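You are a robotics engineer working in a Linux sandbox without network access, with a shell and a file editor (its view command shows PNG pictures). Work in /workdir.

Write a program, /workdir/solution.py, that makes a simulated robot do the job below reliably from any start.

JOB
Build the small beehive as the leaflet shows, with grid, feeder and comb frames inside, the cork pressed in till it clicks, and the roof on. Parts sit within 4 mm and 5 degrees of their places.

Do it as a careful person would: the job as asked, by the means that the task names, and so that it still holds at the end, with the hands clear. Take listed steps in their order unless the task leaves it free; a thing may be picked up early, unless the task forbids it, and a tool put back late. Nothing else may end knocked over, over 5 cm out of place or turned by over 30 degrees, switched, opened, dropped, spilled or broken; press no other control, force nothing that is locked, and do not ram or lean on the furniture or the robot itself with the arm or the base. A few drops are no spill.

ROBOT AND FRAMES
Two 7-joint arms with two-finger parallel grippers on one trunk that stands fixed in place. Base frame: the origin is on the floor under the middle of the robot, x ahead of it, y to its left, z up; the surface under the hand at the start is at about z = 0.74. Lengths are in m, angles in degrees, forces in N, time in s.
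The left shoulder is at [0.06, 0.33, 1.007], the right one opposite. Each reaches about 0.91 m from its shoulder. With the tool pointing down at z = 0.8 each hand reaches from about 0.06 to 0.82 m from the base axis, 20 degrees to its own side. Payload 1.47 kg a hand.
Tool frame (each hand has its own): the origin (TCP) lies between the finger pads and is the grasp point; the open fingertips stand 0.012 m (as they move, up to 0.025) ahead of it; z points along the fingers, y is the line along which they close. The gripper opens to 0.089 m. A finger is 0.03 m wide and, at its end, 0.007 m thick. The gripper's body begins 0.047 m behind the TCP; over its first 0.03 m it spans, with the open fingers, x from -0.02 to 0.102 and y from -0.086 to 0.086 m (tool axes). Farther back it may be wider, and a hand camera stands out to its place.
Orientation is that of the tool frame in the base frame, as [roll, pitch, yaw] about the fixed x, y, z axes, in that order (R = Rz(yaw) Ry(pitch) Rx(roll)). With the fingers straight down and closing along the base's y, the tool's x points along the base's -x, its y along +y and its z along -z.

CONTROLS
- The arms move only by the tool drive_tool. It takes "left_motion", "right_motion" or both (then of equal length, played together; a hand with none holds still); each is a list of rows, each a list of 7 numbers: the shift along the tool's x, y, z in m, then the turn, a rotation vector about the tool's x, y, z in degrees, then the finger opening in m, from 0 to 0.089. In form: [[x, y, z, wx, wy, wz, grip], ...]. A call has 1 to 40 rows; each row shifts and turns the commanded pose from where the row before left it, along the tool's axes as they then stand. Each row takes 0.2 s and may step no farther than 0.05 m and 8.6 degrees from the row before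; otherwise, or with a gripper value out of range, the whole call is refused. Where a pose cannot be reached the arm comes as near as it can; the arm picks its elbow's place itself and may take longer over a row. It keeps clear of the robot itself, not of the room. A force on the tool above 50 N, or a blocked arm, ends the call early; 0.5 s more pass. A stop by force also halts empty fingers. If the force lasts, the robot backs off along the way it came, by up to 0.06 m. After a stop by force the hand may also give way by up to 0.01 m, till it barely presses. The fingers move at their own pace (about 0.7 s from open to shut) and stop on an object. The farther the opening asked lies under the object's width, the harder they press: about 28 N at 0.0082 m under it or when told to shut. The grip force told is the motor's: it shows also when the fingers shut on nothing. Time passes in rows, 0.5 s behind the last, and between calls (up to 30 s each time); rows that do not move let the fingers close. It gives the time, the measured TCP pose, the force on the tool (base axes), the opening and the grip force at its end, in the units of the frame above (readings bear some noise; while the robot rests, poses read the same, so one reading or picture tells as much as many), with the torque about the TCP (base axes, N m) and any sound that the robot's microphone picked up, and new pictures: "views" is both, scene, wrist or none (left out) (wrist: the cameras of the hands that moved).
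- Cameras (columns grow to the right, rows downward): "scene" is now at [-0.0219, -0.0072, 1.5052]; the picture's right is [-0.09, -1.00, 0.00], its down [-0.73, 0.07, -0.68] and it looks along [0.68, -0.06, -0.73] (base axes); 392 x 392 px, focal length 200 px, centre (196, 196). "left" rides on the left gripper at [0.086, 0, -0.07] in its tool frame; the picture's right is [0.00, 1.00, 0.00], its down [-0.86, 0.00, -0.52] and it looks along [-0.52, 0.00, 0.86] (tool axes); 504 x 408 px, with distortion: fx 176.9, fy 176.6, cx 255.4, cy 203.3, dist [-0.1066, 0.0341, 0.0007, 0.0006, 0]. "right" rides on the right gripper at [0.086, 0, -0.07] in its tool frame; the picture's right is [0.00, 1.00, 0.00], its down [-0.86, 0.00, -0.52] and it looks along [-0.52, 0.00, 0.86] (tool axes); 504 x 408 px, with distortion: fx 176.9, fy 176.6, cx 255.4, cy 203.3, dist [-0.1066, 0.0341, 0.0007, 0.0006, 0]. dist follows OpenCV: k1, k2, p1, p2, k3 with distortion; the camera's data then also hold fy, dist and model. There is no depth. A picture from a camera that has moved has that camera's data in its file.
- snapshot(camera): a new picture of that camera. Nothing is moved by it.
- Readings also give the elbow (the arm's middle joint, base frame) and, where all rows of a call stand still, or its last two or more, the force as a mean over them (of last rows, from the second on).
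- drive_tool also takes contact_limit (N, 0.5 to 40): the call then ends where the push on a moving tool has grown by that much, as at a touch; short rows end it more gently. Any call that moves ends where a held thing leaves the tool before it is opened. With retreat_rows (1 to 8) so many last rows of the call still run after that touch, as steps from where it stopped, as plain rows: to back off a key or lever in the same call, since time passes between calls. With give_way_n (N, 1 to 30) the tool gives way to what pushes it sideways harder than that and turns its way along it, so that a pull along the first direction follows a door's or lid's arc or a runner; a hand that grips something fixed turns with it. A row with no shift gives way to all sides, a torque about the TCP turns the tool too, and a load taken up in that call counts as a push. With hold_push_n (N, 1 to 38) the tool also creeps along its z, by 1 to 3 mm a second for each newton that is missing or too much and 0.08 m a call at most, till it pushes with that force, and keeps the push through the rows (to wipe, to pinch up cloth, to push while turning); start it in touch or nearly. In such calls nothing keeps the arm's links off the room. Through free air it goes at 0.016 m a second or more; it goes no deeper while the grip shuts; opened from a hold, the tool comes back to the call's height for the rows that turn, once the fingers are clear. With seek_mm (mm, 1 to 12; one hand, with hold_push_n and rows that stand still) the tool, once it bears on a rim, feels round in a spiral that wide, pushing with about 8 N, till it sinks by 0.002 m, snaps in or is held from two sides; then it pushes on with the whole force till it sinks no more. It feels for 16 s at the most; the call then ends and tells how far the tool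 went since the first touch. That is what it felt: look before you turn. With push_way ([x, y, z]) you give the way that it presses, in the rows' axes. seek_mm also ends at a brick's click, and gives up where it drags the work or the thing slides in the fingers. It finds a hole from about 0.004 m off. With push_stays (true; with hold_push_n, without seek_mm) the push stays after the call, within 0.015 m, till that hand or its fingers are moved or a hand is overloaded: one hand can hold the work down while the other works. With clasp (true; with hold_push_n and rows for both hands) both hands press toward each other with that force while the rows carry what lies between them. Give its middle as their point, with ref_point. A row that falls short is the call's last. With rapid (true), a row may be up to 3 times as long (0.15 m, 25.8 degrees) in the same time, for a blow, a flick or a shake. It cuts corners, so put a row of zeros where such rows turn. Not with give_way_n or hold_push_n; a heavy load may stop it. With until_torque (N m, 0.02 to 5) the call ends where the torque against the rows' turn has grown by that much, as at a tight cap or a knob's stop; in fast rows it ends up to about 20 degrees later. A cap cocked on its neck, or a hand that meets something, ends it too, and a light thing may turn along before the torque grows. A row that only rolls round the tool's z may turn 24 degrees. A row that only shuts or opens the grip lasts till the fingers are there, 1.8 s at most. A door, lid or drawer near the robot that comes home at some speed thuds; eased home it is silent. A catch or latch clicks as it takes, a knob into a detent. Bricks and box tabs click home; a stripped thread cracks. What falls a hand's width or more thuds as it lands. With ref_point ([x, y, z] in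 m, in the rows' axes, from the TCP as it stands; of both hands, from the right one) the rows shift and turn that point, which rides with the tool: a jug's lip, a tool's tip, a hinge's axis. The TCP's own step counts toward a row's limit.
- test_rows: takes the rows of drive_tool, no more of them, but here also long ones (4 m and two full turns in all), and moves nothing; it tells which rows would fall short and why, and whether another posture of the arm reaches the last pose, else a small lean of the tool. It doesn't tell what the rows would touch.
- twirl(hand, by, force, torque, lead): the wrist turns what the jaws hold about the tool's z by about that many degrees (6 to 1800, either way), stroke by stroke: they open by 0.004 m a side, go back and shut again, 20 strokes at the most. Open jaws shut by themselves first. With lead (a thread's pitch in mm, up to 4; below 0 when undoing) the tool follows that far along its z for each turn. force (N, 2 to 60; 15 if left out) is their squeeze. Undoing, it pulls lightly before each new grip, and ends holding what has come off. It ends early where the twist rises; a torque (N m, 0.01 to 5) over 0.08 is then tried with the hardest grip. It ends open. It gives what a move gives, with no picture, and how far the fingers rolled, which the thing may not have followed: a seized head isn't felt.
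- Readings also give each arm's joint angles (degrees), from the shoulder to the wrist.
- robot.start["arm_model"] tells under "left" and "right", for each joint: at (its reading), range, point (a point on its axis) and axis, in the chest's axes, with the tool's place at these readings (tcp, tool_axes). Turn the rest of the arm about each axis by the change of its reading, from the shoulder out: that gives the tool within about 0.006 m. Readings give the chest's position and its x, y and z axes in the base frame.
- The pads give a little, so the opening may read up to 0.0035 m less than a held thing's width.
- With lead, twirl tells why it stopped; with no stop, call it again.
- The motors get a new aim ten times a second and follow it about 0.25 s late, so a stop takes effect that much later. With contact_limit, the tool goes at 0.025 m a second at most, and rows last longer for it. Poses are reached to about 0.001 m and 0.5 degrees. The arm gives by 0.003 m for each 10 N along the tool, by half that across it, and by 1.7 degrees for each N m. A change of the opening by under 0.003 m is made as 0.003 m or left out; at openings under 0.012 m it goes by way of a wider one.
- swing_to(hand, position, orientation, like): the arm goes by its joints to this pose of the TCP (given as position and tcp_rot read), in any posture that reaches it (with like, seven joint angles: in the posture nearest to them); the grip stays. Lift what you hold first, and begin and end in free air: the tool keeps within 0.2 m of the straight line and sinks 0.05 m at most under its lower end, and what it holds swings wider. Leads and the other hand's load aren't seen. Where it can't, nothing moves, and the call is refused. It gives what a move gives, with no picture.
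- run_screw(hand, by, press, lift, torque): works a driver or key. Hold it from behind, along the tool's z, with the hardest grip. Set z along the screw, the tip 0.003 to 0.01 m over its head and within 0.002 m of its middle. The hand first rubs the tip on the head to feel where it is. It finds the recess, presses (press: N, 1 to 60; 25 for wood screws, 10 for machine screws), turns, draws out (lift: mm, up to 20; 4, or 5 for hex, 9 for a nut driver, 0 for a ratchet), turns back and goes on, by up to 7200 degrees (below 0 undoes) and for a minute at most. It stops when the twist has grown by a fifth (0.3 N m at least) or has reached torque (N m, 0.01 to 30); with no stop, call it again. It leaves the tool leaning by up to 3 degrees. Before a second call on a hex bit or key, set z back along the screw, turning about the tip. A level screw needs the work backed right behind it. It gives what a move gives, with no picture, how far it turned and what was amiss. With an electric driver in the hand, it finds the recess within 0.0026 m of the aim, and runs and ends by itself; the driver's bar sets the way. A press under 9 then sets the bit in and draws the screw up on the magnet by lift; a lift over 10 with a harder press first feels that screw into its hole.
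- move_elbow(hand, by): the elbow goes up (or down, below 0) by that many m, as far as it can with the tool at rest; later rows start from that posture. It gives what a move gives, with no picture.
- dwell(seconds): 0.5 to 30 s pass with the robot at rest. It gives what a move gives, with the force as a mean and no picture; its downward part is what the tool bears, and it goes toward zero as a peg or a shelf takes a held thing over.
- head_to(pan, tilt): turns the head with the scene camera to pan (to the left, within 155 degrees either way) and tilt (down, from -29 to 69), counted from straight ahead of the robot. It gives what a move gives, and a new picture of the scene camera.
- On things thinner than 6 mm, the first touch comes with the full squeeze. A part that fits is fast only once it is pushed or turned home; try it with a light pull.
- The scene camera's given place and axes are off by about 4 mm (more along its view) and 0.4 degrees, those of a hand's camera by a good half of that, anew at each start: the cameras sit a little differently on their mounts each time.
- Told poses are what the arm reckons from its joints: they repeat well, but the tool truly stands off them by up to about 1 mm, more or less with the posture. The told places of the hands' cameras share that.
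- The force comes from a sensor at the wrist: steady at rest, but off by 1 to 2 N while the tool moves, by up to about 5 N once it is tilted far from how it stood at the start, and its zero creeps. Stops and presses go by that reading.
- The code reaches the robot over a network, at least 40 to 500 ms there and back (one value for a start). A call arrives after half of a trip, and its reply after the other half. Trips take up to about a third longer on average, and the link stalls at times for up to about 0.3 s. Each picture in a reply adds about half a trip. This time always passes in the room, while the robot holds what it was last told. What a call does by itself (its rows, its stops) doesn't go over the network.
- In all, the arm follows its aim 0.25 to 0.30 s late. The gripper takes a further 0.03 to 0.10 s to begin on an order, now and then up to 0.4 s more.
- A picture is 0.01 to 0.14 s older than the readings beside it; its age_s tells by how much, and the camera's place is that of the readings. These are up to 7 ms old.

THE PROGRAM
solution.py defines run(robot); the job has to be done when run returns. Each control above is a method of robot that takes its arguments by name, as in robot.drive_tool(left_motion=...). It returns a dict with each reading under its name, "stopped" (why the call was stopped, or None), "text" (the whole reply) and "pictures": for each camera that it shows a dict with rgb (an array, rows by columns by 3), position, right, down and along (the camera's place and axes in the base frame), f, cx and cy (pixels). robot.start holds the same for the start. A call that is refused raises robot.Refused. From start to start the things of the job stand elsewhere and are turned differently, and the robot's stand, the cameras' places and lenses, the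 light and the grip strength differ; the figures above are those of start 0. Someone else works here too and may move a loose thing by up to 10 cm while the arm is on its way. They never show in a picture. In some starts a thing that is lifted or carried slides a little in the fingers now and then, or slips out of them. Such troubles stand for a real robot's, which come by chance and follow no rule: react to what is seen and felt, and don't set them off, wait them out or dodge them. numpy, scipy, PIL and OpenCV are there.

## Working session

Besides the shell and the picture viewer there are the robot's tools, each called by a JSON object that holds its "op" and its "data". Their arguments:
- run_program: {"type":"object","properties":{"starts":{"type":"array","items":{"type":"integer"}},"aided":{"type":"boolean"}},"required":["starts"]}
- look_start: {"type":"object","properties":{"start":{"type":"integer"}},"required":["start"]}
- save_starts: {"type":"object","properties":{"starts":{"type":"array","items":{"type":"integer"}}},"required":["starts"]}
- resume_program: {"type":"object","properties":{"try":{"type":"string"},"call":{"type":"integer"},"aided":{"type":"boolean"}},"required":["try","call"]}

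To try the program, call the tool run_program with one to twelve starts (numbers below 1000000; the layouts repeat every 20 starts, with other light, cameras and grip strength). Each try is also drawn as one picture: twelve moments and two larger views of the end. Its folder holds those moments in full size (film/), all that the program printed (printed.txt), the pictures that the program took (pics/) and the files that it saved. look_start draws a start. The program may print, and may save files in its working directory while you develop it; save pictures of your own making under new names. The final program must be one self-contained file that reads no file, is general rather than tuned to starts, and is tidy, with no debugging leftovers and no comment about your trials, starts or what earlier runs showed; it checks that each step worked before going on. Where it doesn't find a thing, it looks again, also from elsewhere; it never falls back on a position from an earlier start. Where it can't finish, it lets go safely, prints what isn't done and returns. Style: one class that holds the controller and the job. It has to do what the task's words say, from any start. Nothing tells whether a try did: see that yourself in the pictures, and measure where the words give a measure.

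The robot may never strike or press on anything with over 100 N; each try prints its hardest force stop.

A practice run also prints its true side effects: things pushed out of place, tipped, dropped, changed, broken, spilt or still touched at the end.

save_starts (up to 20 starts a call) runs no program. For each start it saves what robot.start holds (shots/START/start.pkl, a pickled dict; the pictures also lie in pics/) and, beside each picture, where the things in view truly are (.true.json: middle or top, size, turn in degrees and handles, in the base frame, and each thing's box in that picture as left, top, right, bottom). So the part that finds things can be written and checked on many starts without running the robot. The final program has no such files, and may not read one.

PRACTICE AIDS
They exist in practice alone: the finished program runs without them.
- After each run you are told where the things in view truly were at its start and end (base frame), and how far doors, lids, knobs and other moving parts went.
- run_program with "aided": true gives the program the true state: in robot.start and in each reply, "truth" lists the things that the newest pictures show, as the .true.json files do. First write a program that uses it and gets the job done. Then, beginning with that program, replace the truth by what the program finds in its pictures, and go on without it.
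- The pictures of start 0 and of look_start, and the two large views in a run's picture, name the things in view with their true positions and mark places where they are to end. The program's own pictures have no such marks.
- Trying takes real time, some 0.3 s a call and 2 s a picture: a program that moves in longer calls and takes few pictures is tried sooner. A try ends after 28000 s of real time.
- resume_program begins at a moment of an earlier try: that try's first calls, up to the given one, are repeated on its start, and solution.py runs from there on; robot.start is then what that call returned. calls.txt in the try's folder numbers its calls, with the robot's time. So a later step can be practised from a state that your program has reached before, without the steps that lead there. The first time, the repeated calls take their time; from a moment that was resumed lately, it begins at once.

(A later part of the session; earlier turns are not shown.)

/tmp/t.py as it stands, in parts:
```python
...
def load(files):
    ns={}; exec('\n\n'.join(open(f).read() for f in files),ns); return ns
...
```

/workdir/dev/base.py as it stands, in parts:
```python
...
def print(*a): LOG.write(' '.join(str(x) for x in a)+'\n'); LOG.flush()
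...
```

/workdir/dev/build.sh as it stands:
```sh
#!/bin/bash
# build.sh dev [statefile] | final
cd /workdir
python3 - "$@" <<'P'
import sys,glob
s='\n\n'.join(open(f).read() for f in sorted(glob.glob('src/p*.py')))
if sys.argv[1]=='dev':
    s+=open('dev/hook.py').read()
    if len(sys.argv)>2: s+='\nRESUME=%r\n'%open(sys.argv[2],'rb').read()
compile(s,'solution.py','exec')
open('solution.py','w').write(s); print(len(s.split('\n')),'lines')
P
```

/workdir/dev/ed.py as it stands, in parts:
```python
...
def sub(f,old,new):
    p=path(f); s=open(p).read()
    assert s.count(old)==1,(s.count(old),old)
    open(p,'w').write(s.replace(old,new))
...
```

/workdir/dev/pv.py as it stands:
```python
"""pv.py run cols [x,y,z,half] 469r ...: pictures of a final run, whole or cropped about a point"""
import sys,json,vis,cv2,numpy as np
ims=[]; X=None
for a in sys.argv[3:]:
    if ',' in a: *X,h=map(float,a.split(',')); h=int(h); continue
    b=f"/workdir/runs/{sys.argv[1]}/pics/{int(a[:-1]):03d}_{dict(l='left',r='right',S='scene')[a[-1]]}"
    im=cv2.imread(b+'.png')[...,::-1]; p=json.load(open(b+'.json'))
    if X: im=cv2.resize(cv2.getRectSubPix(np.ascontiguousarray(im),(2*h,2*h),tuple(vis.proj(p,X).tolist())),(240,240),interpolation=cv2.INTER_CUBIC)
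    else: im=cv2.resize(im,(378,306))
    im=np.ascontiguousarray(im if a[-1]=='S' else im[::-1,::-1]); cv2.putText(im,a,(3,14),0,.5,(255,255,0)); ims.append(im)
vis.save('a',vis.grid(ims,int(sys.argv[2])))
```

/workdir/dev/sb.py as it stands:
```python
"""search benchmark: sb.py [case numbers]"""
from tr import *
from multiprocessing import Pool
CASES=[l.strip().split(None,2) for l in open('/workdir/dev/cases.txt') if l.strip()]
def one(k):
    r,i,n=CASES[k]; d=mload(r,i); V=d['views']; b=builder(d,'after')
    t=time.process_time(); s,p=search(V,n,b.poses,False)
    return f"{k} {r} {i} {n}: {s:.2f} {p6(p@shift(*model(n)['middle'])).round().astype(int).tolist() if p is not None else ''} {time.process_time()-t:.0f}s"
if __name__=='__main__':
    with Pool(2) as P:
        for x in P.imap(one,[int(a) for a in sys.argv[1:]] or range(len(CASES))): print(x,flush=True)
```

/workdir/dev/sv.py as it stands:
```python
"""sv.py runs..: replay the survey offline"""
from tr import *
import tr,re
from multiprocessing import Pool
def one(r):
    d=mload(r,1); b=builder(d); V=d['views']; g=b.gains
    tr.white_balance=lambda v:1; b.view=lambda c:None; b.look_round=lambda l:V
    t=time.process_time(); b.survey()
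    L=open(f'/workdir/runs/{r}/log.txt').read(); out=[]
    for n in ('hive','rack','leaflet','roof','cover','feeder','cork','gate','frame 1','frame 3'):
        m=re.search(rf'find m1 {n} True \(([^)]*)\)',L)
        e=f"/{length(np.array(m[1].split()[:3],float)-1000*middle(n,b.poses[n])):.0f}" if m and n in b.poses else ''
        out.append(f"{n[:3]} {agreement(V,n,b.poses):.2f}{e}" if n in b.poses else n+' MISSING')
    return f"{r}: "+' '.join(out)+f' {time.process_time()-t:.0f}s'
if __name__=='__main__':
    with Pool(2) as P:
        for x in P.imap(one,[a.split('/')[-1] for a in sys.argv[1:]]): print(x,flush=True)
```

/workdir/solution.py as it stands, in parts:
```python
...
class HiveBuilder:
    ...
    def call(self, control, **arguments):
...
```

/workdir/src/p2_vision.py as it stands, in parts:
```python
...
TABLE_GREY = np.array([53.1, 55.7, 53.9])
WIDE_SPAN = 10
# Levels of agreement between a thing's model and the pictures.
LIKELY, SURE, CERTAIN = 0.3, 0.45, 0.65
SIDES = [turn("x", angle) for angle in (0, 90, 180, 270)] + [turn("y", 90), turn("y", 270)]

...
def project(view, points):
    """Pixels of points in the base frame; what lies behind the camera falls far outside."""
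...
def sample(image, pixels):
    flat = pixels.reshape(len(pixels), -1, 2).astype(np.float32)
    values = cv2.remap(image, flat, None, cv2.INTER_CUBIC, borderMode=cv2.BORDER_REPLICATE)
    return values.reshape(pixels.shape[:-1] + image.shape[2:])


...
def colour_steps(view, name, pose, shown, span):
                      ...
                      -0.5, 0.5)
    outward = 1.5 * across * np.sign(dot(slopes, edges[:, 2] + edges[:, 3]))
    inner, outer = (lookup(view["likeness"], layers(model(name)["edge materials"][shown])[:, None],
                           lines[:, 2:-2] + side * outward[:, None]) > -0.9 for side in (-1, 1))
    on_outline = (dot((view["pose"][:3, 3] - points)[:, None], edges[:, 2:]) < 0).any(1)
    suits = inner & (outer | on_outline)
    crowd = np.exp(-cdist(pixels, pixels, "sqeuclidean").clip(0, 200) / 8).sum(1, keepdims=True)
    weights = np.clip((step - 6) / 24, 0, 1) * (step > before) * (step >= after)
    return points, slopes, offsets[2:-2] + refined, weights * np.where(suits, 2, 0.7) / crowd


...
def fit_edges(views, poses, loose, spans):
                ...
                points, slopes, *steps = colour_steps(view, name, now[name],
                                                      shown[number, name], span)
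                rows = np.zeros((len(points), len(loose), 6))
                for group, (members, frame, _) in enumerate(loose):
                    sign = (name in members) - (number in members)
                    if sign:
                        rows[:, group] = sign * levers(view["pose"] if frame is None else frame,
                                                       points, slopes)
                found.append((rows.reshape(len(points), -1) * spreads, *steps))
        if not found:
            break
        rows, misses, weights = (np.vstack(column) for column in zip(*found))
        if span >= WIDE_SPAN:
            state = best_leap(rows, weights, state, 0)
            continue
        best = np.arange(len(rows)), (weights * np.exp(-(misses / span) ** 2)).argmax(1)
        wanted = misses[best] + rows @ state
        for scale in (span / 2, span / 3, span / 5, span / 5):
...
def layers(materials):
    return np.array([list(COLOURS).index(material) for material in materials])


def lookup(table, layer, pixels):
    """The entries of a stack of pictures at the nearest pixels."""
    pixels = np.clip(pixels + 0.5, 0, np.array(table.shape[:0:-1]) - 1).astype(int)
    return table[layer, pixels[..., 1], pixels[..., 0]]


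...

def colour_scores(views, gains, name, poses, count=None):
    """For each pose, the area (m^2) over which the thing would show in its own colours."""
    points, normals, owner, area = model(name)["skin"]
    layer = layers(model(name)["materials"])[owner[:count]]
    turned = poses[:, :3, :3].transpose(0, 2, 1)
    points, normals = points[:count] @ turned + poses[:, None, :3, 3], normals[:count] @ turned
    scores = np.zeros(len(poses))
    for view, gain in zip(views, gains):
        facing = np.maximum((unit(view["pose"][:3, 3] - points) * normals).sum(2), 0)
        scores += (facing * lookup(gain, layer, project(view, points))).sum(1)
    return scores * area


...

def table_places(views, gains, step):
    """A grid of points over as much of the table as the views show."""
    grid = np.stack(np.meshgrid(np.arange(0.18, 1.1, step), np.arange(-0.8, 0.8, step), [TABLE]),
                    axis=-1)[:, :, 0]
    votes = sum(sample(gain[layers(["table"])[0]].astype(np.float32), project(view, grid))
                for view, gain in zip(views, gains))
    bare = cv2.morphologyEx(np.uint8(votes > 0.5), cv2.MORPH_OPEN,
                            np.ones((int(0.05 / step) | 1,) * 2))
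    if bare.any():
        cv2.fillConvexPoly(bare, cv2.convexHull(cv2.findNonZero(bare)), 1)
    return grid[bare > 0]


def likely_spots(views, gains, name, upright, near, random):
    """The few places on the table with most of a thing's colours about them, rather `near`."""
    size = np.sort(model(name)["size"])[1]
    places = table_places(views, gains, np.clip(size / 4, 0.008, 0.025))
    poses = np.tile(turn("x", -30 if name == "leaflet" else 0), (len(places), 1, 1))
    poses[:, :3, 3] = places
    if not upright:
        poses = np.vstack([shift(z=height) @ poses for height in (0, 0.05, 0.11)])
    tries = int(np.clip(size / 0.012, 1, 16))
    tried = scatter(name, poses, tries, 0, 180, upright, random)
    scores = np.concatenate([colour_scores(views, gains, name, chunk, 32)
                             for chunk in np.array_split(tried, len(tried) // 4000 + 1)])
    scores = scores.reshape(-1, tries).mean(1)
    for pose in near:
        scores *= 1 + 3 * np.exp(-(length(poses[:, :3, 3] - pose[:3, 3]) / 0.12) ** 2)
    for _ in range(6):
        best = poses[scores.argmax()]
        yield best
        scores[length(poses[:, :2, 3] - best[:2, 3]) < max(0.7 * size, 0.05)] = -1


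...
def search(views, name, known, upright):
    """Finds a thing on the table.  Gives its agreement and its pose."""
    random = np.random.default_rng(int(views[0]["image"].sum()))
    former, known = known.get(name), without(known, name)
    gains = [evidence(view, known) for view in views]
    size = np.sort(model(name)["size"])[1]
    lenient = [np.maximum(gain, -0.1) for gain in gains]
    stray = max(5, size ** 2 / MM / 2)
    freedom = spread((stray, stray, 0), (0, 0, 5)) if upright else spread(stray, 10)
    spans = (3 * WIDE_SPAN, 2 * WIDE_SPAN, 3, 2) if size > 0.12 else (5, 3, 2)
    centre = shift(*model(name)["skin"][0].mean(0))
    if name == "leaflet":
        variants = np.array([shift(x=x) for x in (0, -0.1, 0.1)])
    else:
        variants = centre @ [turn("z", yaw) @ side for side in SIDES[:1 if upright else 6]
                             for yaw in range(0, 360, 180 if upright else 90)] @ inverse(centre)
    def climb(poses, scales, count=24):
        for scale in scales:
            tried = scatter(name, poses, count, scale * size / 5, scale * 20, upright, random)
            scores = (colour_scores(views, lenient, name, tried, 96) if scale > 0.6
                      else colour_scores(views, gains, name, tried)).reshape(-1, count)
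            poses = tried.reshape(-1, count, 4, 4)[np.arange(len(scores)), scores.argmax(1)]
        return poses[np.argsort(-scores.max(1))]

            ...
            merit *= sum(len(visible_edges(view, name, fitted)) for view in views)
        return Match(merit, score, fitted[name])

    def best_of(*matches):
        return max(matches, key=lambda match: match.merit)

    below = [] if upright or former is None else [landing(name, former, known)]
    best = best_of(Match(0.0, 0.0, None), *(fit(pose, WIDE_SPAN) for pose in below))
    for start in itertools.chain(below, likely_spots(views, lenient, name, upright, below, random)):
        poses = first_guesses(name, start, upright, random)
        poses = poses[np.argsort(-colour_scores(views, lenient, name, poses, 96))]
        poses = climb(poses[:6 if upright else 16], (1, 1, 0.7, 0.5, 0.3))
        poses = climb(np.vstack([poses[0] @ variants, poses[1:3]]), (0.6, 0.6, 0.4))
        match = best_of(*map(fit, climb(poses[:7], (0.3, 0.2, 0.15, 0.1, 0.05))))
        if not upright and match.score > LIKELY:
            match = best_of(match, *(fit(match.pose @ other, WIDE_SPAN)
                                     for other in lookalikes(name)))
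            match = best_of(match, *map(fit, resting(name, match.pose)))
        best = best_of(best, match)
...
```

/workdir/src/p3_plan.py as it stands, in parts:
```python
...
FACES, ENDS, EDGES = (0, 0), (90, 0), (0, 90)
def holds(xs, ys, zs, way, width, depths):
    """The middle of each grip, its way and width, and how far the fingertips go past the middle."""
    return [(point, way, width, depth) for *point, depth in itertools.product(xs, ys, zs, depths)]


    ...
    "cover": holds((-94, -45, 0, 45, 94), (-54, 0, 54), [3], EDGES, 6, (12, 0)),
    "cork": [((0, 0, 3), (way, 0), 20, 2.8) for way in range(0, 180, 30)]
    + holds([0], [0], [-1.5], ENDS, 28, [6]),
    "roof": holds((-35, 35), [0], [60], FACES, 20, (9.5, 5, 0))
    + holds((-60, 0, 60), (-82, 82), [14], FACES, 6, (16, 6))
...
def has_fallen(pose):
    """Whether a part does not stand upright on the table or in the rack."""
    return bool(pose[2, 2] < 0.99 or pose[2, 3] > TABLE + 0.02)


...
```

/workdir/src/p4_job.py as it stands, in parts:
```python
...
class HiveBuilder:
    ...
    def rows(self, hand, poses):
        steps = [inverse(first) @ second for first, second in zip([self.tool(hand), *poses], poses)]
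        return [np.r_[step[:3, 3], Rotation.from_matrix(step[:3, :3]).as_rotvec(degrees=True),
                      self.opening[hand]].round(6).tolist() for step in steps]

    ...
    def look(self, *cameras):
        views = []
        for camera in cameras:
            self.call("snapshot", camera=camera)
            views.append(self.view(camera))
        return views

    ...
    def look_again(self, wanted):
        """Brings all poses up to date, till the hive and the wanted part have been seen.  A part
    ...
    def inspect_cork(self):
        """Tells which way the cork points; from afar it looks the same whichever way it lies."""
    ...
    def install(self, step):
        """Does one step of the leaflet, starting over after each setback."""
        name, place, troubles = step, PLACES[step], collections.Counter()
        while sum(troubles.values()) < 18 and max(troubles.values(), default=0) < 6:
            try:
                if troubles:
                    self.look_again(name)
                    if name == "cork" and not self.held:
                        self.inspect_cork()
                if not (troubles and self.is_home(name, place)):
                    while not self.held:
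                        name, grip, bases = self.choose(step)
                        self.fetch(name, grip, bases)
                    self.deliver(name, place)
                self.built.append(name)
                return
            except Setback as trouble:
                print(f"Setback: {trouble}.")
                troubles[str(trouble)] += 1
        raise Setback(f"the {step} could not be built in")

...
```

```bash
cd /workdir/dev; export OMP_NUM_THREADS=1 OPENBLAS_NUM_THREADS=1 PYTHONPATH=.:$PYTHONPATH; cat ed.py; cat v15.py; cp -r ../src src_bak11
python3 - <<'P'
from ed import *
sub(4,'''                if troubles:
                    self.look_again(name)
                    if name == "cork" and not self.held:
                        self.inspect_cork()
''','''                if troubles:
                    self.look_again(name)
                if name == "cork" and name in self.poses and not self.held and (
                        troubles or has_fallen(self.poses[name])):
                    self.inspect_cork()
''')
sub(2,'''def colour_scores(views, gains, name, poses, count=None):
    """For each pose, the area (m^2) over which the thing would show in its own colours."""
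''','''def colour_scores(views, gains, name, poses, count=None, least=-1):
    """For each pose, the area (m^2) over which the thing would show in its own colours."""
''')
sub(2,'''        scores += (facing * lookup(gain, layer, project(view, points))).sum(1)
''','''        scores += (facing * np.maximum(lookup(gain, layer, project(view, points)), least)).sum(1)
''')
sub(2,'''def table_places(views, gains, step):''','''def table_places(views, gains, step, least=-1):''')
sub(2,'''    votes = sum(sample(gain[layers(["table"])[0]].astype(np.float32), project(view, grid))
                for view, gain in zip(views, gains))
''','''    votes = sum(sample(np.float32(gain[layers(["table"])[0]]).clip(least), project(view, grid))
                for view, gain in zip(views, gains))
''')
sub(2,'''np.clip(size / 4, 0.008, 0.025))''','''np.clip(size / 4, 0.008, 0.025), LENIENT)''')
sub(2,'''    scores = np.concatenate([colour_scores(views, gains, name, chunk, 32)
                             for chunk in np.array_split(tried, len(tried) // 4000 + 1)])
''','''    scores = np.concatenate([colour_scores(views, gains, name, chunk, 32, LENIENT)
                             for chunk in np.array_split(tried, len(tried) // 4000 + 1)])
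''')
sub(2,'''    lenient = [np.maximum(gain, -0.1) for gain in gains]
''','')
sub(2,'''colour_scores(views, lenient, name, tried, 96) if''','''colour_scores(views, gains, name, tried, 96, LENIENT) if''')
sub(2,'''likely_spots(views, lenient, name,''','''likely_spots(views, gains, name,''')
sub(2,'''colour_scores(views, lenient, name, poses, 96))''','''colour_scores(views, gains, name, poses, 96, LENIENT))''')
sub(2,'''WIDE_SPAN = 10
''','''WIDE_SPAN = 10
# What a wrong colour counts while a pose is still rough.
LENIENT = -0.1
''')
sub(2,'''    return points, slopes, offsets[2:-2] + refined, weights * np.where(suits, 2, 0.7) / crowd
''','''    return (points, slopes, np.float32(offsets[2:-2] + refined),
            np.float32(weights * np.where(suits, 2, 0.7) / crowd))
''')
sub(2,'''                found.append((rows.reshape(len(points), -1) * spreads, *steps))
''','''                found.append((np.float32(rows.reshape(len(points), -1) * spreads), *steps))
''')
P
timeout 550 python3 mem.py 045_start121
```

```text
"""tiny edit helper: sub(file, old, new)"""
import re
def path(f): 
    import glob
    return glob.glob(f'/workdir/src/p{f}*.py')[0] if isinstance(f,int) else f
def sub(f,old,new):
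    p=path(f); s=open(p).read()
    assert s.count(old)==1,(s.count(old),old)
    open(p,'w').write(s.replace(old,new))
def fun(f,name,new):
    """replace a function or method by name"""
    p=path(f); L=open(p).read().split('\n')
    i=[k for k,l in enumerate(L) if re.match(rf'\s{{0,4}}def {name}\(',l)]; assert len(i)==1,(name,i); i=i[0]
    ind=len(L[i])-len(L[i].lstrip()); j=i+1
    while j<len(L) and (not L[j].strip() or len(L[j])-len(L[j].lstrip())>ind): j+=1
    if new:
        while not L[j-1].strip(): j-=1
    open(p,'w').write('\n'.join(L[:i]+(new.strip('\n').split('\n') if new else [])+L[j:]))
"""plans for a fallen cork"""
from tr import *
from multiprocessing import Pool
P=pickle.load(open('/workdir/runs/037_start107/state468.pkl','rb'))['poses']
hole=(P['hive']@PLACES['cork'])[:3,3]
C=[((*xy,z),pitch,yaw) for xy,z in(((.305,-.315),.7545),((.45,-.4),.7545),((.53,.187),.7695),(hole[:2],.8605)) for pitch,yaw in [(90,y) for y in range(0,360,60)]]
C+=[((*xy,z),180,0) for xy,z in(((.305,-.315),.752),((.45,-.4),.752),((.7,-.2),.752),(hole[:2],.863))]
def one(c):
    pose=shift(*c[0])@turn('xz',c[1:])@shift(z=-.012); t=time.time()
    p=plan_move('cork',{**P,'cork':pose},PLACES['cork'])
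    return f"{np.round(c[0],2)} {c[1:]} {p.cost:.1f} "+' > '.join(f'{g.hand[0]} w{g.width*1000:.0f} lean{g.lean} tilt{tilt(at@g.pose):.0f} tip{p6(g.pose@shift(z=fingertip(g.width)))[:3]}' for g,at in zip(p.grips,(pose,P['hive']@p.place)))+f' {time.time()-t:.0f}s'
if __name__=='__main__':
    with Pool(2) as Q:
        for x in Q.imap(one,C): print(x,flush=True)
bare 10
imports 81 ['RssAnon:\t   40460 kB\n']
views 235 11
{'evidence': 17, 'table_places': 3, 'colour_scores': 41, 'hidden': 2, 'colour_steps': 24, 'best_leap': 40, 'fit_edges': 189, 'gap': 0, 'search': 132} max 385 now 250
{'gap': 24, 'access': 30, 'plan_move': 32} max 385 now 250
```

```bash
cd /workdir/dev; export OMP_NUM_THREADS=1 OPENBLAS_NUM_THREADS=1 PYTHONPATH=.:$PYTHONPATH; timeout 280 python3 sv.py ../runs/045_start12[0-3]; timeout 280 python3 v15.py | cut -c1-130 | grep -E 'w20|inf|\(180'
```

```text
045_start120: hiv 0.86/0 rac 0.64 lea 0.97/0 roo 0.75/0 cov 0.91/0 fee 0.74/1 cor 0.72/0 gat 0.75/0 fra 0.64 fra 0.68 31s
045_start121: hiv 0.89/0 rac 0.72 lea 0.98/0 roo 0.82/1 cov 0.90/1 fee 0.81/0 cor 0.83/0 gat 0.74/1 fra 0.69 fra 0.75 31s
045_start122: hiv 0.82/1 rac 0.65 lea 0.98/0 roo 0.76/0 cov 0.88/0 fee 0.71/0 cor 0.79/1 gat 0.92/1 fra 0.65 fra 0.56 35s
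045_start123: hiv 0.88/1 rac 0.69 lea 0.96/0 roo 0.80/1 cov 0.90/1 fee 0.84/0 cor 0.71/0 gat 0.91/0 fra 0.67 fra 0.72 45s
[ 0.45 -0.4   0.75] (90, 0) inf  12s
[ 0.45 -0.4   0.75] (90, 60) inf  11s
[ 0.45 -0.4   0.75] (90, 120) inf  11s
[ 0.45 -0.4   0.75] (90, 180) inf  12s
[ 0.45 -0.4   0.75] (90, 240) inf  11s
[ 0.45 -0.4   0.75] (90, 300) inf  11s
[0.53 0.19 0.77] (90, 0) inf  14s
[0.53 0.19 0.77] (90, 60) inf  13s
[0.53 0.19 0.77] (90, 120) inf  13s
[0.53 0.19 0.77] (90, 180) inf  14s
[0.53 0.19 0.77] (90, 300) 6.2 l w20 lean0 tilt15 tip[-0.  -2.7  3.7] > r w28 lean0 tilt0 tip[-0.  0. 18.] 11s
[ 0.3  -0.32  0.75] (180, 0) 5.9 r w28 lean0 tilt23 tip[0.  2.3 4. ] > l w28 lean0 tilt8 tip[ 0.   0.1 18. ] 13s
[ 0.45 -0.4   0.75] (180, 0) inf  13s
[ 0.7  -0.2   0.75] (180, 0) inf  13s
[ 0.47 -0.22  0.86] (180, 0) 5.9 l w28 lean0 tilt23 tip[0.  2.3 4. ] > r w28 lean0 tilt8 tip[ 0.   0.1 18. ] 15s
```

```bash
cd /workdir/dev; export OMP_NUM_THREADS=1 OPENBLAS_NUM_THREADS=1 PYTHONPATH=.:$PYTHONPATH
python3 - <<'P'
from ed import *
sub(3,'''    "cork": [((0, 0, 3), (way, 0), 20, 2.8) for way in range(0, 180, 30)]
    + holds([0], [0], [-1.5], ENDS, 28, [6]),
''','''    "cork": holds([0], [0], [-1.5], ENDS, 28, (6, 3)),
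''')
P
sed -i 's/((.45,-.4),.7545),//' v15.py; timeout 280 python3 v15.py | cut -c1-130 | head -18; cat sb.py | head -30; wc -l cases.txt
```

```text
[ 0.3  -0.32  0.75] (90, 0) 5.3 l w28 lean0 tilt0 tip[-0.  -6.  -1.5] > r w28 lean0 tilt0 tip[ 0.  0. 18.] 16s
[ 0.3  -0.32  0.75] (90, 60) 5.3 l w28 lean0 tilt0 tip[-0.  -6.  -1.5] > r w28 lean0 tilt0 tip[-0. -0. 18.] 15s
[ 0.3  -0.32  0.75] (90, 120) 5.5 l w28 lean0 tilt0 tip[-0.  -6.  -1.5] > r w28 lean0 tilt0 tip[ 0. -0. 18.] 13s
[ 0.3  -0.32  0.75] (90, 180) 7.0 l w28 lean0 tilt52 tip[-0.  -0.6 18.2] 14s
[ 0.3  -0.32  0.75] (90, 240) 5.6 r w28 lean0 tilt8 tip[-0.  -5.9 -0.7] > l w28 lean0 tilt8 tip[-0.1  0.  18. ] 12s
[ 0.3  -0.32  0.75] (90, 300) 5.4 l w28 lean0 tilt0 tip[-0.  -6.  -1.5] > r w28 lean0 tilt0 tip[ 0.  0. 18.] 13s
[0.53 0.19 0.77] (90, 0) inf  15s
[0.53 0.19 0.77] (90, 60) inf  14s
[0.53 0.19 0.77] (90, 120) inf  14s
[0.53 0.19 0.77] (90, 180) 9.7 r w28 lean-3 tilt0 tip[-0.  -3.  -1.5] > l w28 lean0 tilt8 tip[ 0.   0.1 18. ] 13s
[0.53 0.19 0.77] (90, 240) 5.4 l w28 lean0 tilt0 tip[-0.  -6.  -1.5] > r w28 lean0 tilt0 tip[-0. -0. 18.] 11s
[0.53 0.19 0.77] (90, 300) 6.1 l w28 lean0 tilt15 tip[-0.  -2.9 -0.7] > r w28 lean0 tilt0 tip[-0. -0. 15.] 12s
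[ 0.47 -0.22  0.86] (90, 0) 5.9 l w28 lean0 tilt0 tip[-0.  -3.  -1.5] > r w28 lean0 tilt0 tip[-0.  0. 18.] 15s
[ 0.47 -0.22  0.86] (90, 60) 5.8 l w28 lean0 tilt0 tip[-0.  -3.  -1.5] > r w28 lean0 tilt0 tip[-0.  0. 18.] 14s
[ 0.47 -0.22  0.86] (90, 120) 5.7 r w28 lean0 tilt0 tip[-0.  -3.  -1.5] > l w28 lean0 tilt8 tip[-0.   0.1 18. ] 14s
[ 0.47 -0.22  0.86] (90, 180) 6.1 l w28 lean0 tilt8 tip[-0.  -3.  -1.9] > r w28 lean0 tilt8 tip[ 0.   0.1 18. ] 16s
[ 0.47 -0.22  0.86] (90, 240) 6.1 l w28 lean0 tilt8 tip[-0.  -3.  -1.9] > r w28 lean0 tilt8 tip[ 0.   0.1 18. ] 14s
[ 0.47 -0.22  0.86] (90, 300) 5.7 r w28 lean0 tilt0 tip[-0.  -3.  -1.5] > l w28 lean0 tilt8 tip[ 0.   0.1 18. ] 14s
"""search benchmark: sb.py [case numbers]"""
from tr import *
from multiprocessing import Pool
CASES=[l.strip().split(None,2) for l in open('/workdir/dev/cases.txt') if l.strip()]
def one(k):
    r,i,n=CASES[k]; d=mload(r,i); V=d['views']; b=builder(d,'after')
    t=time.process_time(); s,p=search(V,n,b.poses,False)
    return f"{k} {r} {i} {n}: {s:.2f} {p6(p@shift(*model(n)['middle'])).round().astype(int).tolist() if p is not None else ''} {time.process_time()-t:.0f}s"
if __name__=='__main__':
    with Pool(2) as P:
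        for x in P.imap(one,[int(a) for a in sys.argv[1:]] or range(len(CASES))): print(x,flush=True)
44 cases.txt
```

```bash
cd /workdir; dev/build.sh final; cp solution.py dev/final_v4.py; cp -r src dev/src_bak12; awk 'length>100' solution.py
```

```text
1948 lines
```

{"op": "run_program", "data": {"starts": [200,201,202,203,204,205,206,207,208,209]}}

```text
start 200: the program ran to its end; ended at 1013 s after 525 calls; force stops 0; side effects: none; picture: runs/046_start200/film.png
truly, at the start (base frame, m): hive floor middle [0.59, -0.112, 0.807], turned 76.0 degrees; yellow hive wall middle [0.601, 0.184, 0.8], turned -100.0 degrees; blue hive wall middle [0.663, 0.173, 0.8], turned -100.0 degrees; white hive wall middle [0.552, 0.308, 0.8], turned -100.0 degrees; white hive wall middle [0.527, 0.162, 0.8], turned -100.0 degrees; red queen grid middle [0.487, 0.319, 0.799], turned -100.0 degrees; comb frame middle [0.462, 0.173, 0.796], turned -100.0 degrees; comb frame middle [0.422, 0.33, 0.796], turned -100.0 degrees; comb frame middle [0.397, 0.184, 0.796], turned -100.0 degrees; green entrance gate middle [0.732, 0.336, 0.754], turned -83.0 degrees; bee feeder middle [0.392, -0.117, 0.782], turned -176.0 degrees; inner cover middle [0.4, -0.442, 0.753], turned -92.0 degrees; hive roof middle [0.613, -0.436, 0.775], turned -85.0 degrees; cork middle [0.409, -0.238, 0.752], turned 71.0 degrees; leaflet middle [0.849, -0.143, 0.873], turned -89.0 degrees
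truly, at the end (base frame, m): hive floor middle [0.59, -0.113, 0.807], turned 76.0 degrees; blue hive wall middle [0.519, -0.094, 0.8], turned 76.0 degrees; white hive wall middle [0.601, -0.01, 0.8], turned 166.0 degrees; hive roof middle [0.577, -0.11, 0.87], turned -104.0 degrees
Setback: the feeder has left the fingers.
The hive is built.

start 201: the program ran to its end; ended at 918 s after 480 calls; force stops 0; side effects: none; picture: runs/046_start201/film.png
truly, at the start (base frame, m): hive floor middle [0.528, -0.107, 0.807], turned -106.0 degrees; yellow hive wall middle [0.568, 0.174, 0.8], turned -91.0 degrees; blue hive wall middle [0.631, 0.172, 0.8], turned -91.0 degrees; white hive wall middle [0.501, 0.289, 0.8], turned -91.0 degrees; white hive wall middle [0.498, 0.141, 0.8], turned -91.0 degrees; red queen grid middle [0.436, 0.291, 0.799], turned -91.0 degrees; comb frame middle [0.432, 0.143, 0.796], turned -91.0 degrees; comb frame middle [0.37, 0.292, 0.796], turned -91.0 degrees; comb frame middle [0.366, 0.144, 0.796], turned -91.0 degrees; green entrance gate middle [0.425, 0.415, 0.754], turned -149.0 degrees; bee feeder middle [0.336, -0.045, 0.782], turned 177.0 degrees; inner cover middle [0.416, -0.376, 0.753], turned -89.0 degrees; hive roof middle [0.649, -0.445, 0.775], turned -179.0 degrees; cork middle [0.308, -0.226, 0.752], turned -160.0 degrees; panel board middle [0.5, 0.215, 0.771], turned -91.0 degrees
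truly, at the end (base frame, m): hive floor middle [0.529, -0.107, 0.807], turned -106.0 degrees; yellow hive wall middle [0.483, -0.094, 0.8], turned -106.0 degrees; white hive wall middle [0.572, -0.013, 0.8], turned 164.0 degrees; white hive wall middle [0.517, -0.209, 0.8], turned 164.0 degrees; green entrance gate middle [0.479, -0.051, 0.788], turned -106.0 degrees; hive roof middle [0.544, -0.109, 0.87], turned -106.0 degrees
The hive is built.

start 202: the program ran to its end; ended at 1113 s after 578 calls; force stops 0; side effects: none; picture: runs/046_start202/film.png
truly, at the start (base frame, m): hive floor middle [0.715, -0.077, 0.807], turned -94.0 degrees; yellow hive wall middle [0.725, 0.187, 0.8], turned -94.0 degrees; blue hive wall middle [0.788, 0.183, 0.8], turned -94.0 degrees; white hive wall middle [0.664, 0.306, 0.8], turned -94.0 degrees; white hive wall middle [0.654, 0.158, 0.8], turned -94.0 degrees; red queen grid middle [0.598, 0.311, 0.799], turned -94.0 degrees; comb frame middle [0.588, 0.163, 0.796], turned -94.0 degrees; comb frame middle [0.532, 0.315, 0.796], turned -94.0 degrees; comb frame middle [0.522, 0.168, 0.796], turned -94.0 degrees; green entrance gate middle [0.47, 0.222, 0.745], turned -4.0 degrees; bee feeder middle [0.528, -0.117, 0.782], turned 140.0 degrees; inner cover middle [0.508, -0.421, 0.753], turned -91.0 degrees; hive roof middle [0.701, -0.409, 0.775], turned -102.0 degrees; cork middle [0.469, -0.261, 0.752], turned 20.0 degrees
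truly, at the end (base frame, m): hive floor middle [0.674, -0.079, 0.807], turned -94.0 degrees; yellow hive wall middle [0.626, -0.074, 0.8], turned -94.0 degrees; white hive wall middle [0.697, 0.021, 0.8], turned 176.0 degrees; white hive wall middle [0.682, -0.182, 0.8], turned 176.0 degrees; green entrance gate middle [0.614, -0.033, 0.788], turned -94.0 degrees; hive roof middle [0.689, -0.08, 0.87], turned -94.0 degrees
The hive is built.

start 203: the program ran to its end; ended at 1260 s after 528 calls; force stops 0; side effects: none; picture: runs/046_start203/film.png
truly, at the start (base frame, m): hive floor middle [0.5, -0.196, 0.807], turned -89.0 degrees; yellow hive wall middle [0.561, 0.059, 0.8], turned -89.0 degrees; blue hive wall middle [0.624, 0.06, 0.8], turned -89.0 degrees; white hive wall middle [0.49, 0.172, 0.8], turned -89.0 degrees; white hive wall middle [0.492, 0.024, 0.8], turned -89.0 degrees; red queen grid middle [0.424, 0.171, 0.799], turned -89.0 degrees; comb frame middle [0.426, 0.023, 0.796], turned -89.0 degrees; comb frame middle [0.358, 0.17, 0.796], turned -89.0 degrees; comb frame middle [0.36, 0.022, 0.796], turned -89.0 degrees; green entrance gate middle [0.664, 0.2, 0.75], turned 163.0 degrees; bee feeder middle [0.329, -0.247, 0.782], turned -67.0 degrees; inner cover middle [0.324, -0.519, 0.753], turned -92.0 degrees; hive roof middle [0.56, -0.49, 0.775], turned -112.0 degrees; cork middle [0.638, -0.262, 0.752], turned 176.0 degrees; panel board middle [0.491, 0.098, 0.771], turned -89.0 degrees
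truly, at the end (base frame, m): hive floor middle [0.537, -0.312, 0.807], turned -64.0 degrees; yellow hive wall middle [0.495, -0.334, 0.8], turned -64.0 degrees; white hive wall middle [0.505, -0.214, 0.8], turned -154.0 degrees; green entrance gate middle [0.464, -0.305, 0.788], turned -64.0 degrees; hive roof middle [0.551, -0.306, 0.87], turned -64.0 degrees
Setback: the grid or the hive is not where it should be.
The hive is built.

start 204: the program ran to its end; ended at 1343 s after 648 calls; force stops 0; side effects: none; picture: runs/046_start204/film.png
truly, at the start (base frame, m): hive floor middle [0.586, -0.088, 0.807], turned -4.0 degrees; yellow hive wall middle [0.682, 0.172, 0.8], turned -88.0 degrees; blue hive wall middle [0.745, 0.175, 0.8], turned -88.0 degrees; white hive wall middle [0.609, 0.284, 0.8], turned -88.0 degrees; white hive wall middle [0.614, 0.136, 0.8], turned -88.0 degrees; red queen grid middle [0.543, 0.281, 0.799], turned -88.0 degrees; comb frame middle [0.548, 0.134, 0.796], turned -88.0 degrees; comb frame middle [0.477, 0.279, 0.796], turned -88.0 degrees; comb frame middle [0.482, 0.131, 0.796], turned -88.0 degrees; bee feeder middle [0.394, -0.187, 0.782], turned 161.0 degrees; inner cover middle [0.446, -0.393, 0.753], turned -86.0 degrees; hive roof middle [0.698, -0.439, 0.775], turned 175.0 degrees; cork middle [0.74, -0.17, 0.752], turned 167.0 degrees
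truly, at the end (base frame, m): hive floor middle [0.586, -0.088, 0.807], turned -4.0 degrees; yellow hive wall middle [0.584, -0.137, 0.8], turned -4.0 degrees; blue hive wall middle [0.592, -0.014, 0.8], turned -4.0 degrees; white hive wall middle [0.485, -0.066, 0.8], turned -94.0 degrees; green entrance gate middle [0.543, -0.149, 0.788], turned -4.0 degrees; hive roof middle [0.587, -0.074, 0.87], turned 176.0 degrees
Setback: the blue wall has left the fingers.
Setback: the blue wall lay where it could not be gripped.
Setback: the left hand was held up.
Setback: the fingers have missed the cork.
The hive is built.

start 205: the program ran to its end; ended at 1009 s after 462 calls; force stops 0; side effects: none; picture: runs/046_start205/film.png
truly, at the start (base frame, m): hive floor middle [0.524, -0.207, 0.807], turned -74.0 degrees; yellow hive wall middle [0.53, 0.088, 0.8], turned -92.0 degrees; blue hive wall middle [0.594, 0.086, 0.8], turned -92.0 degrees; white hive wall middle [0.465, 0.204, 0.8], turned -92.0 degrees; white hive wall middle [0.46, 0.056, 0.8], turned -92.0 degrees; red queen grid middle [0.399, 0.206, 0.799], turned -92.0 degrees; comb frame middle [0.394, 0.058, 0.796], turned -92.0 degrees; comb frame middle [0.333, 0.209, 0.796], turned -92.0 degrees; comb frame middle [0.328, 0.061, 0.796], turned -92.0 degrees; green entrance gate middle [0.583, 0.328, 0.754], turned -71.0 degrees; bee feeder middle [0.33, -0.097, 0.782], turned -82.0 degrees; inner cover middle [0.35, -0.552, 0.753], turned -80.0 degrees; hive roof middle [0.584, -0.528, 0.775], turned 84.0 degrees; cork middle [0.333, -0.306, 0.752], turned -129.0 degrees; panel board middle [0.463, 0.13, 0.771], turned -92.0 degrees
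truly, at the end (base frame, m): hive floor middle [0.524, -0.207, 0.807], turned -75.0 degrees; yellow hive wall middle [0.478, -0.221, 0.8], turned -75.0 degrees; white hive wall middle [0.566, -0.301, 0.8], turned -164.0 degrees; white hive wall middle [0.511, -0.105, 0.8], turned -165.0 degrees; green entrance gate middle [0.452, -0.186, 0.788], turned -75.0 degrees; hive roof middle [0.538, -0.204, 0.87], turned 105.0 degrees
The hive is built.

start 206: the program ran to its end; ended at 1092 s after 483 calls; force stops 0; side effects: none; picture: runs/046_start206/film.png
truly, at the start (base frame, m): hive floor middle [0.539, -0.063, 0.807], turned -88.0 degrees; yellow hive wall middle [0.523, 0.192, 0.8], turned -91.0 degrees; blue hive wall middle [0.586, 0.191, 0.8], turned -91.0 degrees; white hive wall middle [0.455, 0.306, 0.8], turned -91.0 degrees; white hive wall middle [0.454, 0.158, 0.8], turned -91.0 degrees; red queen grid middle [0.389, 0.307, 0.799], turned -91.0 degrees; comb frame middle [0.388, 0.159, 0.796], turned -91.0 degrees; comb frame middle [0.323, 0.308, 0.796], turned -91.0 degrees; comb frame middle [0.322, 0.16, 0.796], turned -91.0 degrees; green entrance gate middle [0.608, 0.437, 0.745], turned -167.0 degrees; bee feeder middle [0.333, -0.021, 0.782], turned 15.0 degrees; inner cover middle [0.414, -0.36, 0.753], turned -71.0 degrees; hive roof middle [0.687, -0.375, 0.775], turned 178.0 degrees; cork middle [0.385, -0.178, 0.752], turned -20.0 degrees; panel board middle [0.454, 0.232, 0.771], turned -91.0 degrees; leaflet middle [0.778, -0.041, 0.873], turned -90.0 degrees
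truly, at the end (base frame, m): hive floor middle [0.539, -0.063, 0.807], turned -88.0 degrees; yellow hive wall middle [0.491, -0.065, 0.8], turned -88.0 degrees; white hive wall middle [0.551, 0.04, 0.8], turned -178.0 degrees; green entrance gate middle [0.473, -0.025, 0.788], turned -88.0 degrees; hive roof middle [0.553, -0.061, 0.87], turned -88.0 degrees; panel board middle [0.454, 0.232, 0.771], turned -91.0 degrees
The hive is built.

start 207: the program ran to its end; ended at 990 s after 478 calls; force stops 0; side effects: none; picture: runs/046_start207/film.png
truly, at the start (base frame, m): hive floor middle [0.544, -0.224, 0.807], turned 167.0 degrees; yellow hive wall middle [0.542, 0.035, 0.8], turned -102.0 degrees; blue hive wall middle [0.604, 0.022, 0.8], turned -102.0 degrees; white hive wall middle [0.497, 0.161, 0.8], turned -102.0 degrees; white hive wall middle [0.467, 0.016, 0.8], turned -102.0 degrees; red queen grid middle [0.433, 0.174, 0.799], turned -102.0 degrees; comb frame middle [0.403, 0.029, 0.796], turned -102.0 degrees; comb frame middle [0.368, 0.188, 0.796], turned -102.0 degrees; comb frame middle [0.338, 0.043, 0.796], turned -102.0 degrees; green entrance gate middle [0.657, 0.194, 0.754], turned -15.0 degrees; bee feeder middle [0.343, -0.199, 0.782], turned -20.0 degrees; inner cover middle [0.337, -0.465, 0.753], turned -92.0 degrees; hive roof middle [0.557, -0.514, 0.775], turned -80.0 degrees; cork middle [0.323, -0.305, 0.752], turned 65.0 degrees; panel board middle [0.482, 0.088, 0.771], turned -102.0 degrees; leaflet middle [0.822, -0.227, 0.873], turned -87.0 degrees
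truly, at the end (base frame, m): hive floor middle [0.544, -0.224, 0.807], turned 167.0 degrees; yellow hive wall middle [0.554, -0.177, 0.8], turned 167.0 degrees; blue hive wall middle [0.528, -0.297, 0.8], turned 167.0 degrees; white hive wall middle [0.441, -0.216, 0.8], turned -103.0 degrees; green entrance gate middle [0.596, -0.17, 0.788], turned 167.0 degrees; hive roof middle [0.541, -0.239, 0.87], turned -13.0 degrees
The hive is built.

start 208: the program ran to its end; ended at 974 s after 514 calls; force stops 0; side effects: none; picture: runs/046_start208/film.png
truly, at the start (base frame, m): hive floor middle [0.642, -0.154, 0.807], turned 104.0 degrees; yellow hive wall middle [0.627, 0.14, 0.8], turned -86.0 degrees; blue hive wall middle [0.691, 0.144, 0.8], turned -86.0 degrees; white hive wall middle [0.551, 0.249, 0.8], turned -86.0 degrees; white hive wall middle [0.561, 0.101, 0.8], turned -86.0 degrees; red queen grid middle [0.485, 0.244, 0.799], turned -86.0 degrees; comb frame middle [0.495, 0.097, 0.796], turned -86.0 degrees; comb frame middle [0.419, 0.24, 0.796], turned -86.0 degrees; comb frame middle [0.429, 0.092, 0.796], turned -86.0 degrees; green entrance gate middle [0.654, 0.401, 0.745], turned -66.0 degrees; bee feeder middle [0.453, -0.052, 0.782], turned -120.0 degrees; inner cover middle [0.47, -0.436, 0.753], turned 93.0 degrees; hive roof middle [0.698, -0.433, 0.775], turned -172.0 degrees; cork middle [0.413, -0.169, 0.752], turned -138.0 degrees; panel board middle [0.556, 0.175, 0.771], turned -86.0 degrees
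truly, at the end (base frame, m): hive floor middle [0.606, -0.15, 0.807], turned 105.0 degrees; yellow hive wall middle [0.653, -0.136, 0.8], turned 105.0 degrees; blue hive wall middle [0.534, -0.168, 0.8], turned 105.0 degrees; green entrance gate middle [0.678, -0.171, 0.788], turned 105.0 degrees; hive roof middle [0.593, -0.155, 0.87], turned -75.0 degrees
The hive is built.

start 209: the program ran to its end; ended at 971 s after 463 calls; force stops 0; side effects: none; picture: runs/046_start209/film.png
truly, at the start (base frame, m): hive floor middle [0.509, -0.044, 0.807], turned -98.0 degrees; yellow hive wall middle [0.551, 0.249, 0.8], turned -100.0 degrees; blue hive wall middle [0.613, 0.238, 0.8], turned -100.0 degrees; white hive wall middle [0.503, 0.373, 0.8], turned -100.0 degrees; white hive wall middle [0.477, 0.228, 0.8], turned -100.0 degrees; red queen grid middle [0.438, 0.385, 0.799], turned -100.0 degrees; comb frame middle [0.412, 0.239, 0.796], turned -100.0 degrees; comb frame middle [0.373, 0.397, 0.796], turned -100.0 degrees; comb frame middle [0.347, 0.251, 0.796], turned -100.0 degrees; green entrance gate middle [0.695, 0.349, 0.754], turned 152.0 degrees; bee feeder middle [0.345, -0.067, 0.782], turned -7.0 degrees; inner cover middle [0.39, -0.361, 0.753], turned -70.0 degrees; hive roof middle [0.594, -0.383, 0.775], turned 92.0 degrees; cork middle [0.668, -0.023, 0.752], turned 84.0 degrees; panel board middle [0.49, 0.301, 0.771], turned -100.0 degrees; leaflet middle [0.814, -0.036, 0.873], turned -93.0 degrees
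truly, at the end (base frame, m): hive floor middle [0.509, -0.045, 0.807], turned -98.0 degrees; yellow hive wall middle [0.461, -0.039, 0.8], turned -98.0 degrees; white hive wall middle [0.51, -0.148, 0.8], turned 172.0 degrees; green entrance gate middle [0.451, 0.003, 0.788], turned -98.0 degrees; hive roof middle [0.525, -0.046, 0.87], turned 82.0 degrees; panel board middle [0.49, 0.301, 0.771], turned -100.0 degrees
The hive is built.
```

```bash
cd /workdir; grep -n head_to runs/046_start203/calls.txt; sed -n 150,205p runs/046_start203/calls.txt | sed 's/ s / /; s/_tool//; s/_to//; s/snapshot/snap/' | tr '\n' ';'; ls runs/046_start203/pics | grep png | awk -F_ '$1>=150 && $1<=205' | tr '\n' ' '
```

```text
3:3 7.8 s head_to
183:183 443.7 s head_to
198:198 495.7 s head_to
150 373.5 drive;151 373.9 snap;152 374.7 snap;153 376.8 drive;154 379.2 drive;155 379.6 snap;156 380.2 snap;157 384.0 drive;158 386.2 swing;159 389.9 drive;160 391.8 drive;161 394.3 swing;162 397.4 drive;163 397.8 snap;164 400.0 drive;165 402.4 drive;166 402.8 snap;167 406.0 drive;168 407.4 drive;169 409.2 drive;170 412.2 drive;171 417.1 drive;172 418.8 swing;173 421.1 drive;174 424.6 swing;175 428.4 drive;176 428.8 test_rows;177 429.3 snap;178 430.0 snap;179 433.9 drive;180 436.4 swing;181 439.4 drive;182 442.3 swing;183 443.7 head;184 444.4 snap;185 446.3 swing;186 446.7 snap;187 449.8 swing;188 450.1 snap;189 453.6 swing;190 454.0 snap;191 457.5 swing;192 457.9 snap;193 462.1 swing;194 465.9 swing;195 466.4 snap;196 470.4 drive;197 473.0 swing;198 495.7 head;199 496.3 snap;200 500.0 swing;201 503.3 swing;202 503.9 snap;203 506.7 swing;204 507.2 snap;205 510.3 swing;153_right.png 154_left.png 162_right.png 165_right.png 176_right.png 177_left.png 182_right.png 183_left.png 186_right.png 187_left.png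 195_right.png 198_right.png 
```

```bash
cd /workdir/dev; export PYTHONPATH=.:$PYTHONPATH; ls ../runs/046_start203/pics | grep png | tr '\n' ' ' | sed 's/_left.png/l/g; s/_right.png/r/g; s/_scene.png/S/g' | cut -c1-420; echo; grep -E 'snapshot|head_to' ../runs/046_start203/calls.txt | awk '{printf "%s ",$1}' | cut -c1-260
```

```text
000l 000r 000S 004S 005S 009l 011l 014l 016l 020l 027r 030r 032r 035r 039r 048r 051r 066r 067l 073r 074l 077r 078l 088r 092r 105r 106l 111r 112l 115r 116l 126r 129r 143r 144l 148r 149l 153r 154l 162r 165r 176r 177l 182r 183l 186r 187l 195r 198r 210r 212l 217S 218S 220l 222l 224l 226l 229l 233S 234S 237l 239l 241l 243l 245l 257r 258l 262r 263l 266r 268l 275r 278r 291r 292l 296r 297l 301r 302l 310r 313r 326r 327l 331r 

3 4 7 9 11 13 16 21 23 25 27 30 36 39 51 52 56 57 60 61 69 72 83 84 88 89 92 93 101 104 116 117 121 122 125 126 133 136 146 147 151 152 155 156 163 166 177 178 183 184 186 188 190 192 195 198 199 202 204 206 208 210 220 221 225 226 229 230 237 240 252 253 257 
```

```bash
cd /workdir/dev; export PYTHONPATH=.:$PYTHONPATH; python3 pv.py 046_start203 3 187l 195r 198r 210r 212l 218S
```

```text
(no output)
```

View /workdir/view/a.png

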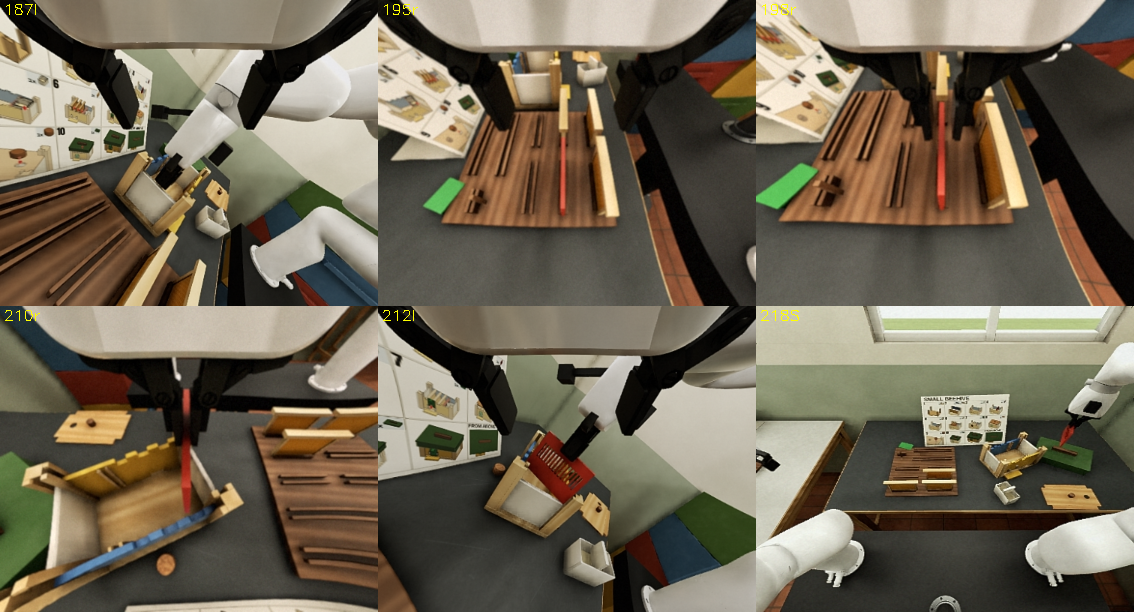

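```bash
cd /workdir; dev/build.sh final; cat >> solution.py <<'P'


def run(robot):
    import pickle
    b=HiveBuilder(robot)
    print(b.reading['text'][:420], b.reading['right_position'], b.reading['right_tcp_rot'], b.reading['stopped'])
    for c in ('right','scene'):
        b.call('snapshot',camera=c)
        print([t for t in b.reading['truth'] if t['name'] in('hive floor','red queen grid')])
P
sed -i "s/b.reading\['text'\]\[:420\], //" solution.py; python3 -c "
import json
for n in ('195_right','198_right','210_right'):
    p=json.load(open('runs/046_start203/pics/'+n+'.json')); print(p['position'],p['along'])"
```

```text
1948 lines
[0.4212, 0.256, 1.0228] [0.0021, -0.5214, -0.8533]
[0.4212, 0.2554, 0.9532] [0.0089, -0.5148, -0.8573]
[0.6015, -0.2307, 1.0194] [-0.5137, -0.014, -0.8578]
```

{"op": "resume_program", "data": {"try": "046_start203", "call": 170, "aided": true}}

```text
start 203: the program ran to its end; ended at 414 s after 2 calls; force stops 0; side effects: hive grid is still touched; picture: runs/047_start203/film.png
truly, at the start (base frame, m): hive floor middle [0.5, -0.196, 0.807], turned -89.0 degrees; yellow hive wall middle [0.561, 0.059, 0.8], turned -89.0 degrees; blue hive wall middle [0.624, 0.06, 0.8], turned -89.0 degrees; white hive wall middle [0.49, 0.172, 0.8], turned -89.0 degrees; white hive wall middle [0.492, 0.024, 0.8], turned -89.0 degrees; red queen grid middle [0.424, 0.171, 0.799], turned -89.0 degrees; comb frame middle [0.426, 0.023, 0.796], turned -89.0 degrees; comb frame middle [0.358, 0.17, 0.796], turned -89.0 degrees; comb frame middle [0.36, 0.022, 0.796], turned -89.0 degrees; green entrance gate middle [0.664, 0.2, 0.75], turned 163.0 degrees; bee feeder middle [0.329, -0.247, 0.782], turned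 -67.0 degrees; inner cover middle [0.324, -0.519, 0.753], turned -92.0 degrees; hive roof middle [0.56, -0.49, 0.775], turned -112.0 degrees; cork middle [0.638, -0.262, 0.752], turned 176.0 degrees; panel board middle [0.491, 0.098, 0.771], turned -89.0 degrees
truly, at the end (base frame, m): hive floor middle [0.5, -0.196, 0.807], turned -88.0 degrees; yellow hive wall middle [0.452, -0.197, 0.8], turned -88.0 degrees; blue hive wall middle [0.574, -0.193, 0.8], turned -88.0 degrees; white hive wall middle [0.517, -0.297, 0.8], turned -178.0 degrees; white hive wall middle [0.511, -0.093, 0.8], turned -179.0 degrees; red queen grid middle [0.423, 0.17, 0.923], turned -89.0 degrees; comb frame middle [0.426, 0.023, 0.796], turned -89.0 degrees; comb frame middle [0.358, 0.17, 0.796], turned -89.0 degrees; comb frame middle [0.36, 0.022, 0.796], turned -89.0 degrees; green entrance gate middle [0.664, 0.2, 0.75], turned 163.0 degrees; bee feeder middle [0.329, -0.247, 0.782], turned -67.0 degrees; inner cover middle [0.324, -0.519, 0.753], turned -92.0 degrees; hive roof middle [0.56, -0.49, 0.775], turned -112.0 degrees; cork middle [0.638, -0.262, 0.752], turned 176.0 degrees; panel board middle [0.491, 0.098, 0.771], turned -89.0 degrees
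[0.4233, 0.1705, 0.9736] [-179.7, -0.1, 90.9] None
[{'name': 'hive floor', 'centre': [0.5, -0.196, 0.807], 'size': [0.23, 0.18, 0.135], 'yaw': -88.0, 'tilt': 0, 'foot_top_z': [0.74, 0.875]}, {'name': 'red queen grid', 'centre': [0.423, 0.17, 0.924], 'size': [0.114, 0.006, 0.089], 'yaw': -89.0, 'tilt': 0, 'foot_top_z': [0.879, 0.968]}]
[{'name': 'hive floor', 'centre': [0.5, -0.196, 0.807], 'size': [0.23, 0.18, 0.135], 'yaw': -88.0, 'tilt': 0, 'foot_top_z': [0.74, 0.875]}, {'name': 'red queen grid', 'centre': [0.423, 0.17, 0.923], 'size': [0.114, 0.006, 0.089], 'yaw': -89.0, 'tilt': 0, 'foot_top_z': [0.879, 0.968]}]
```

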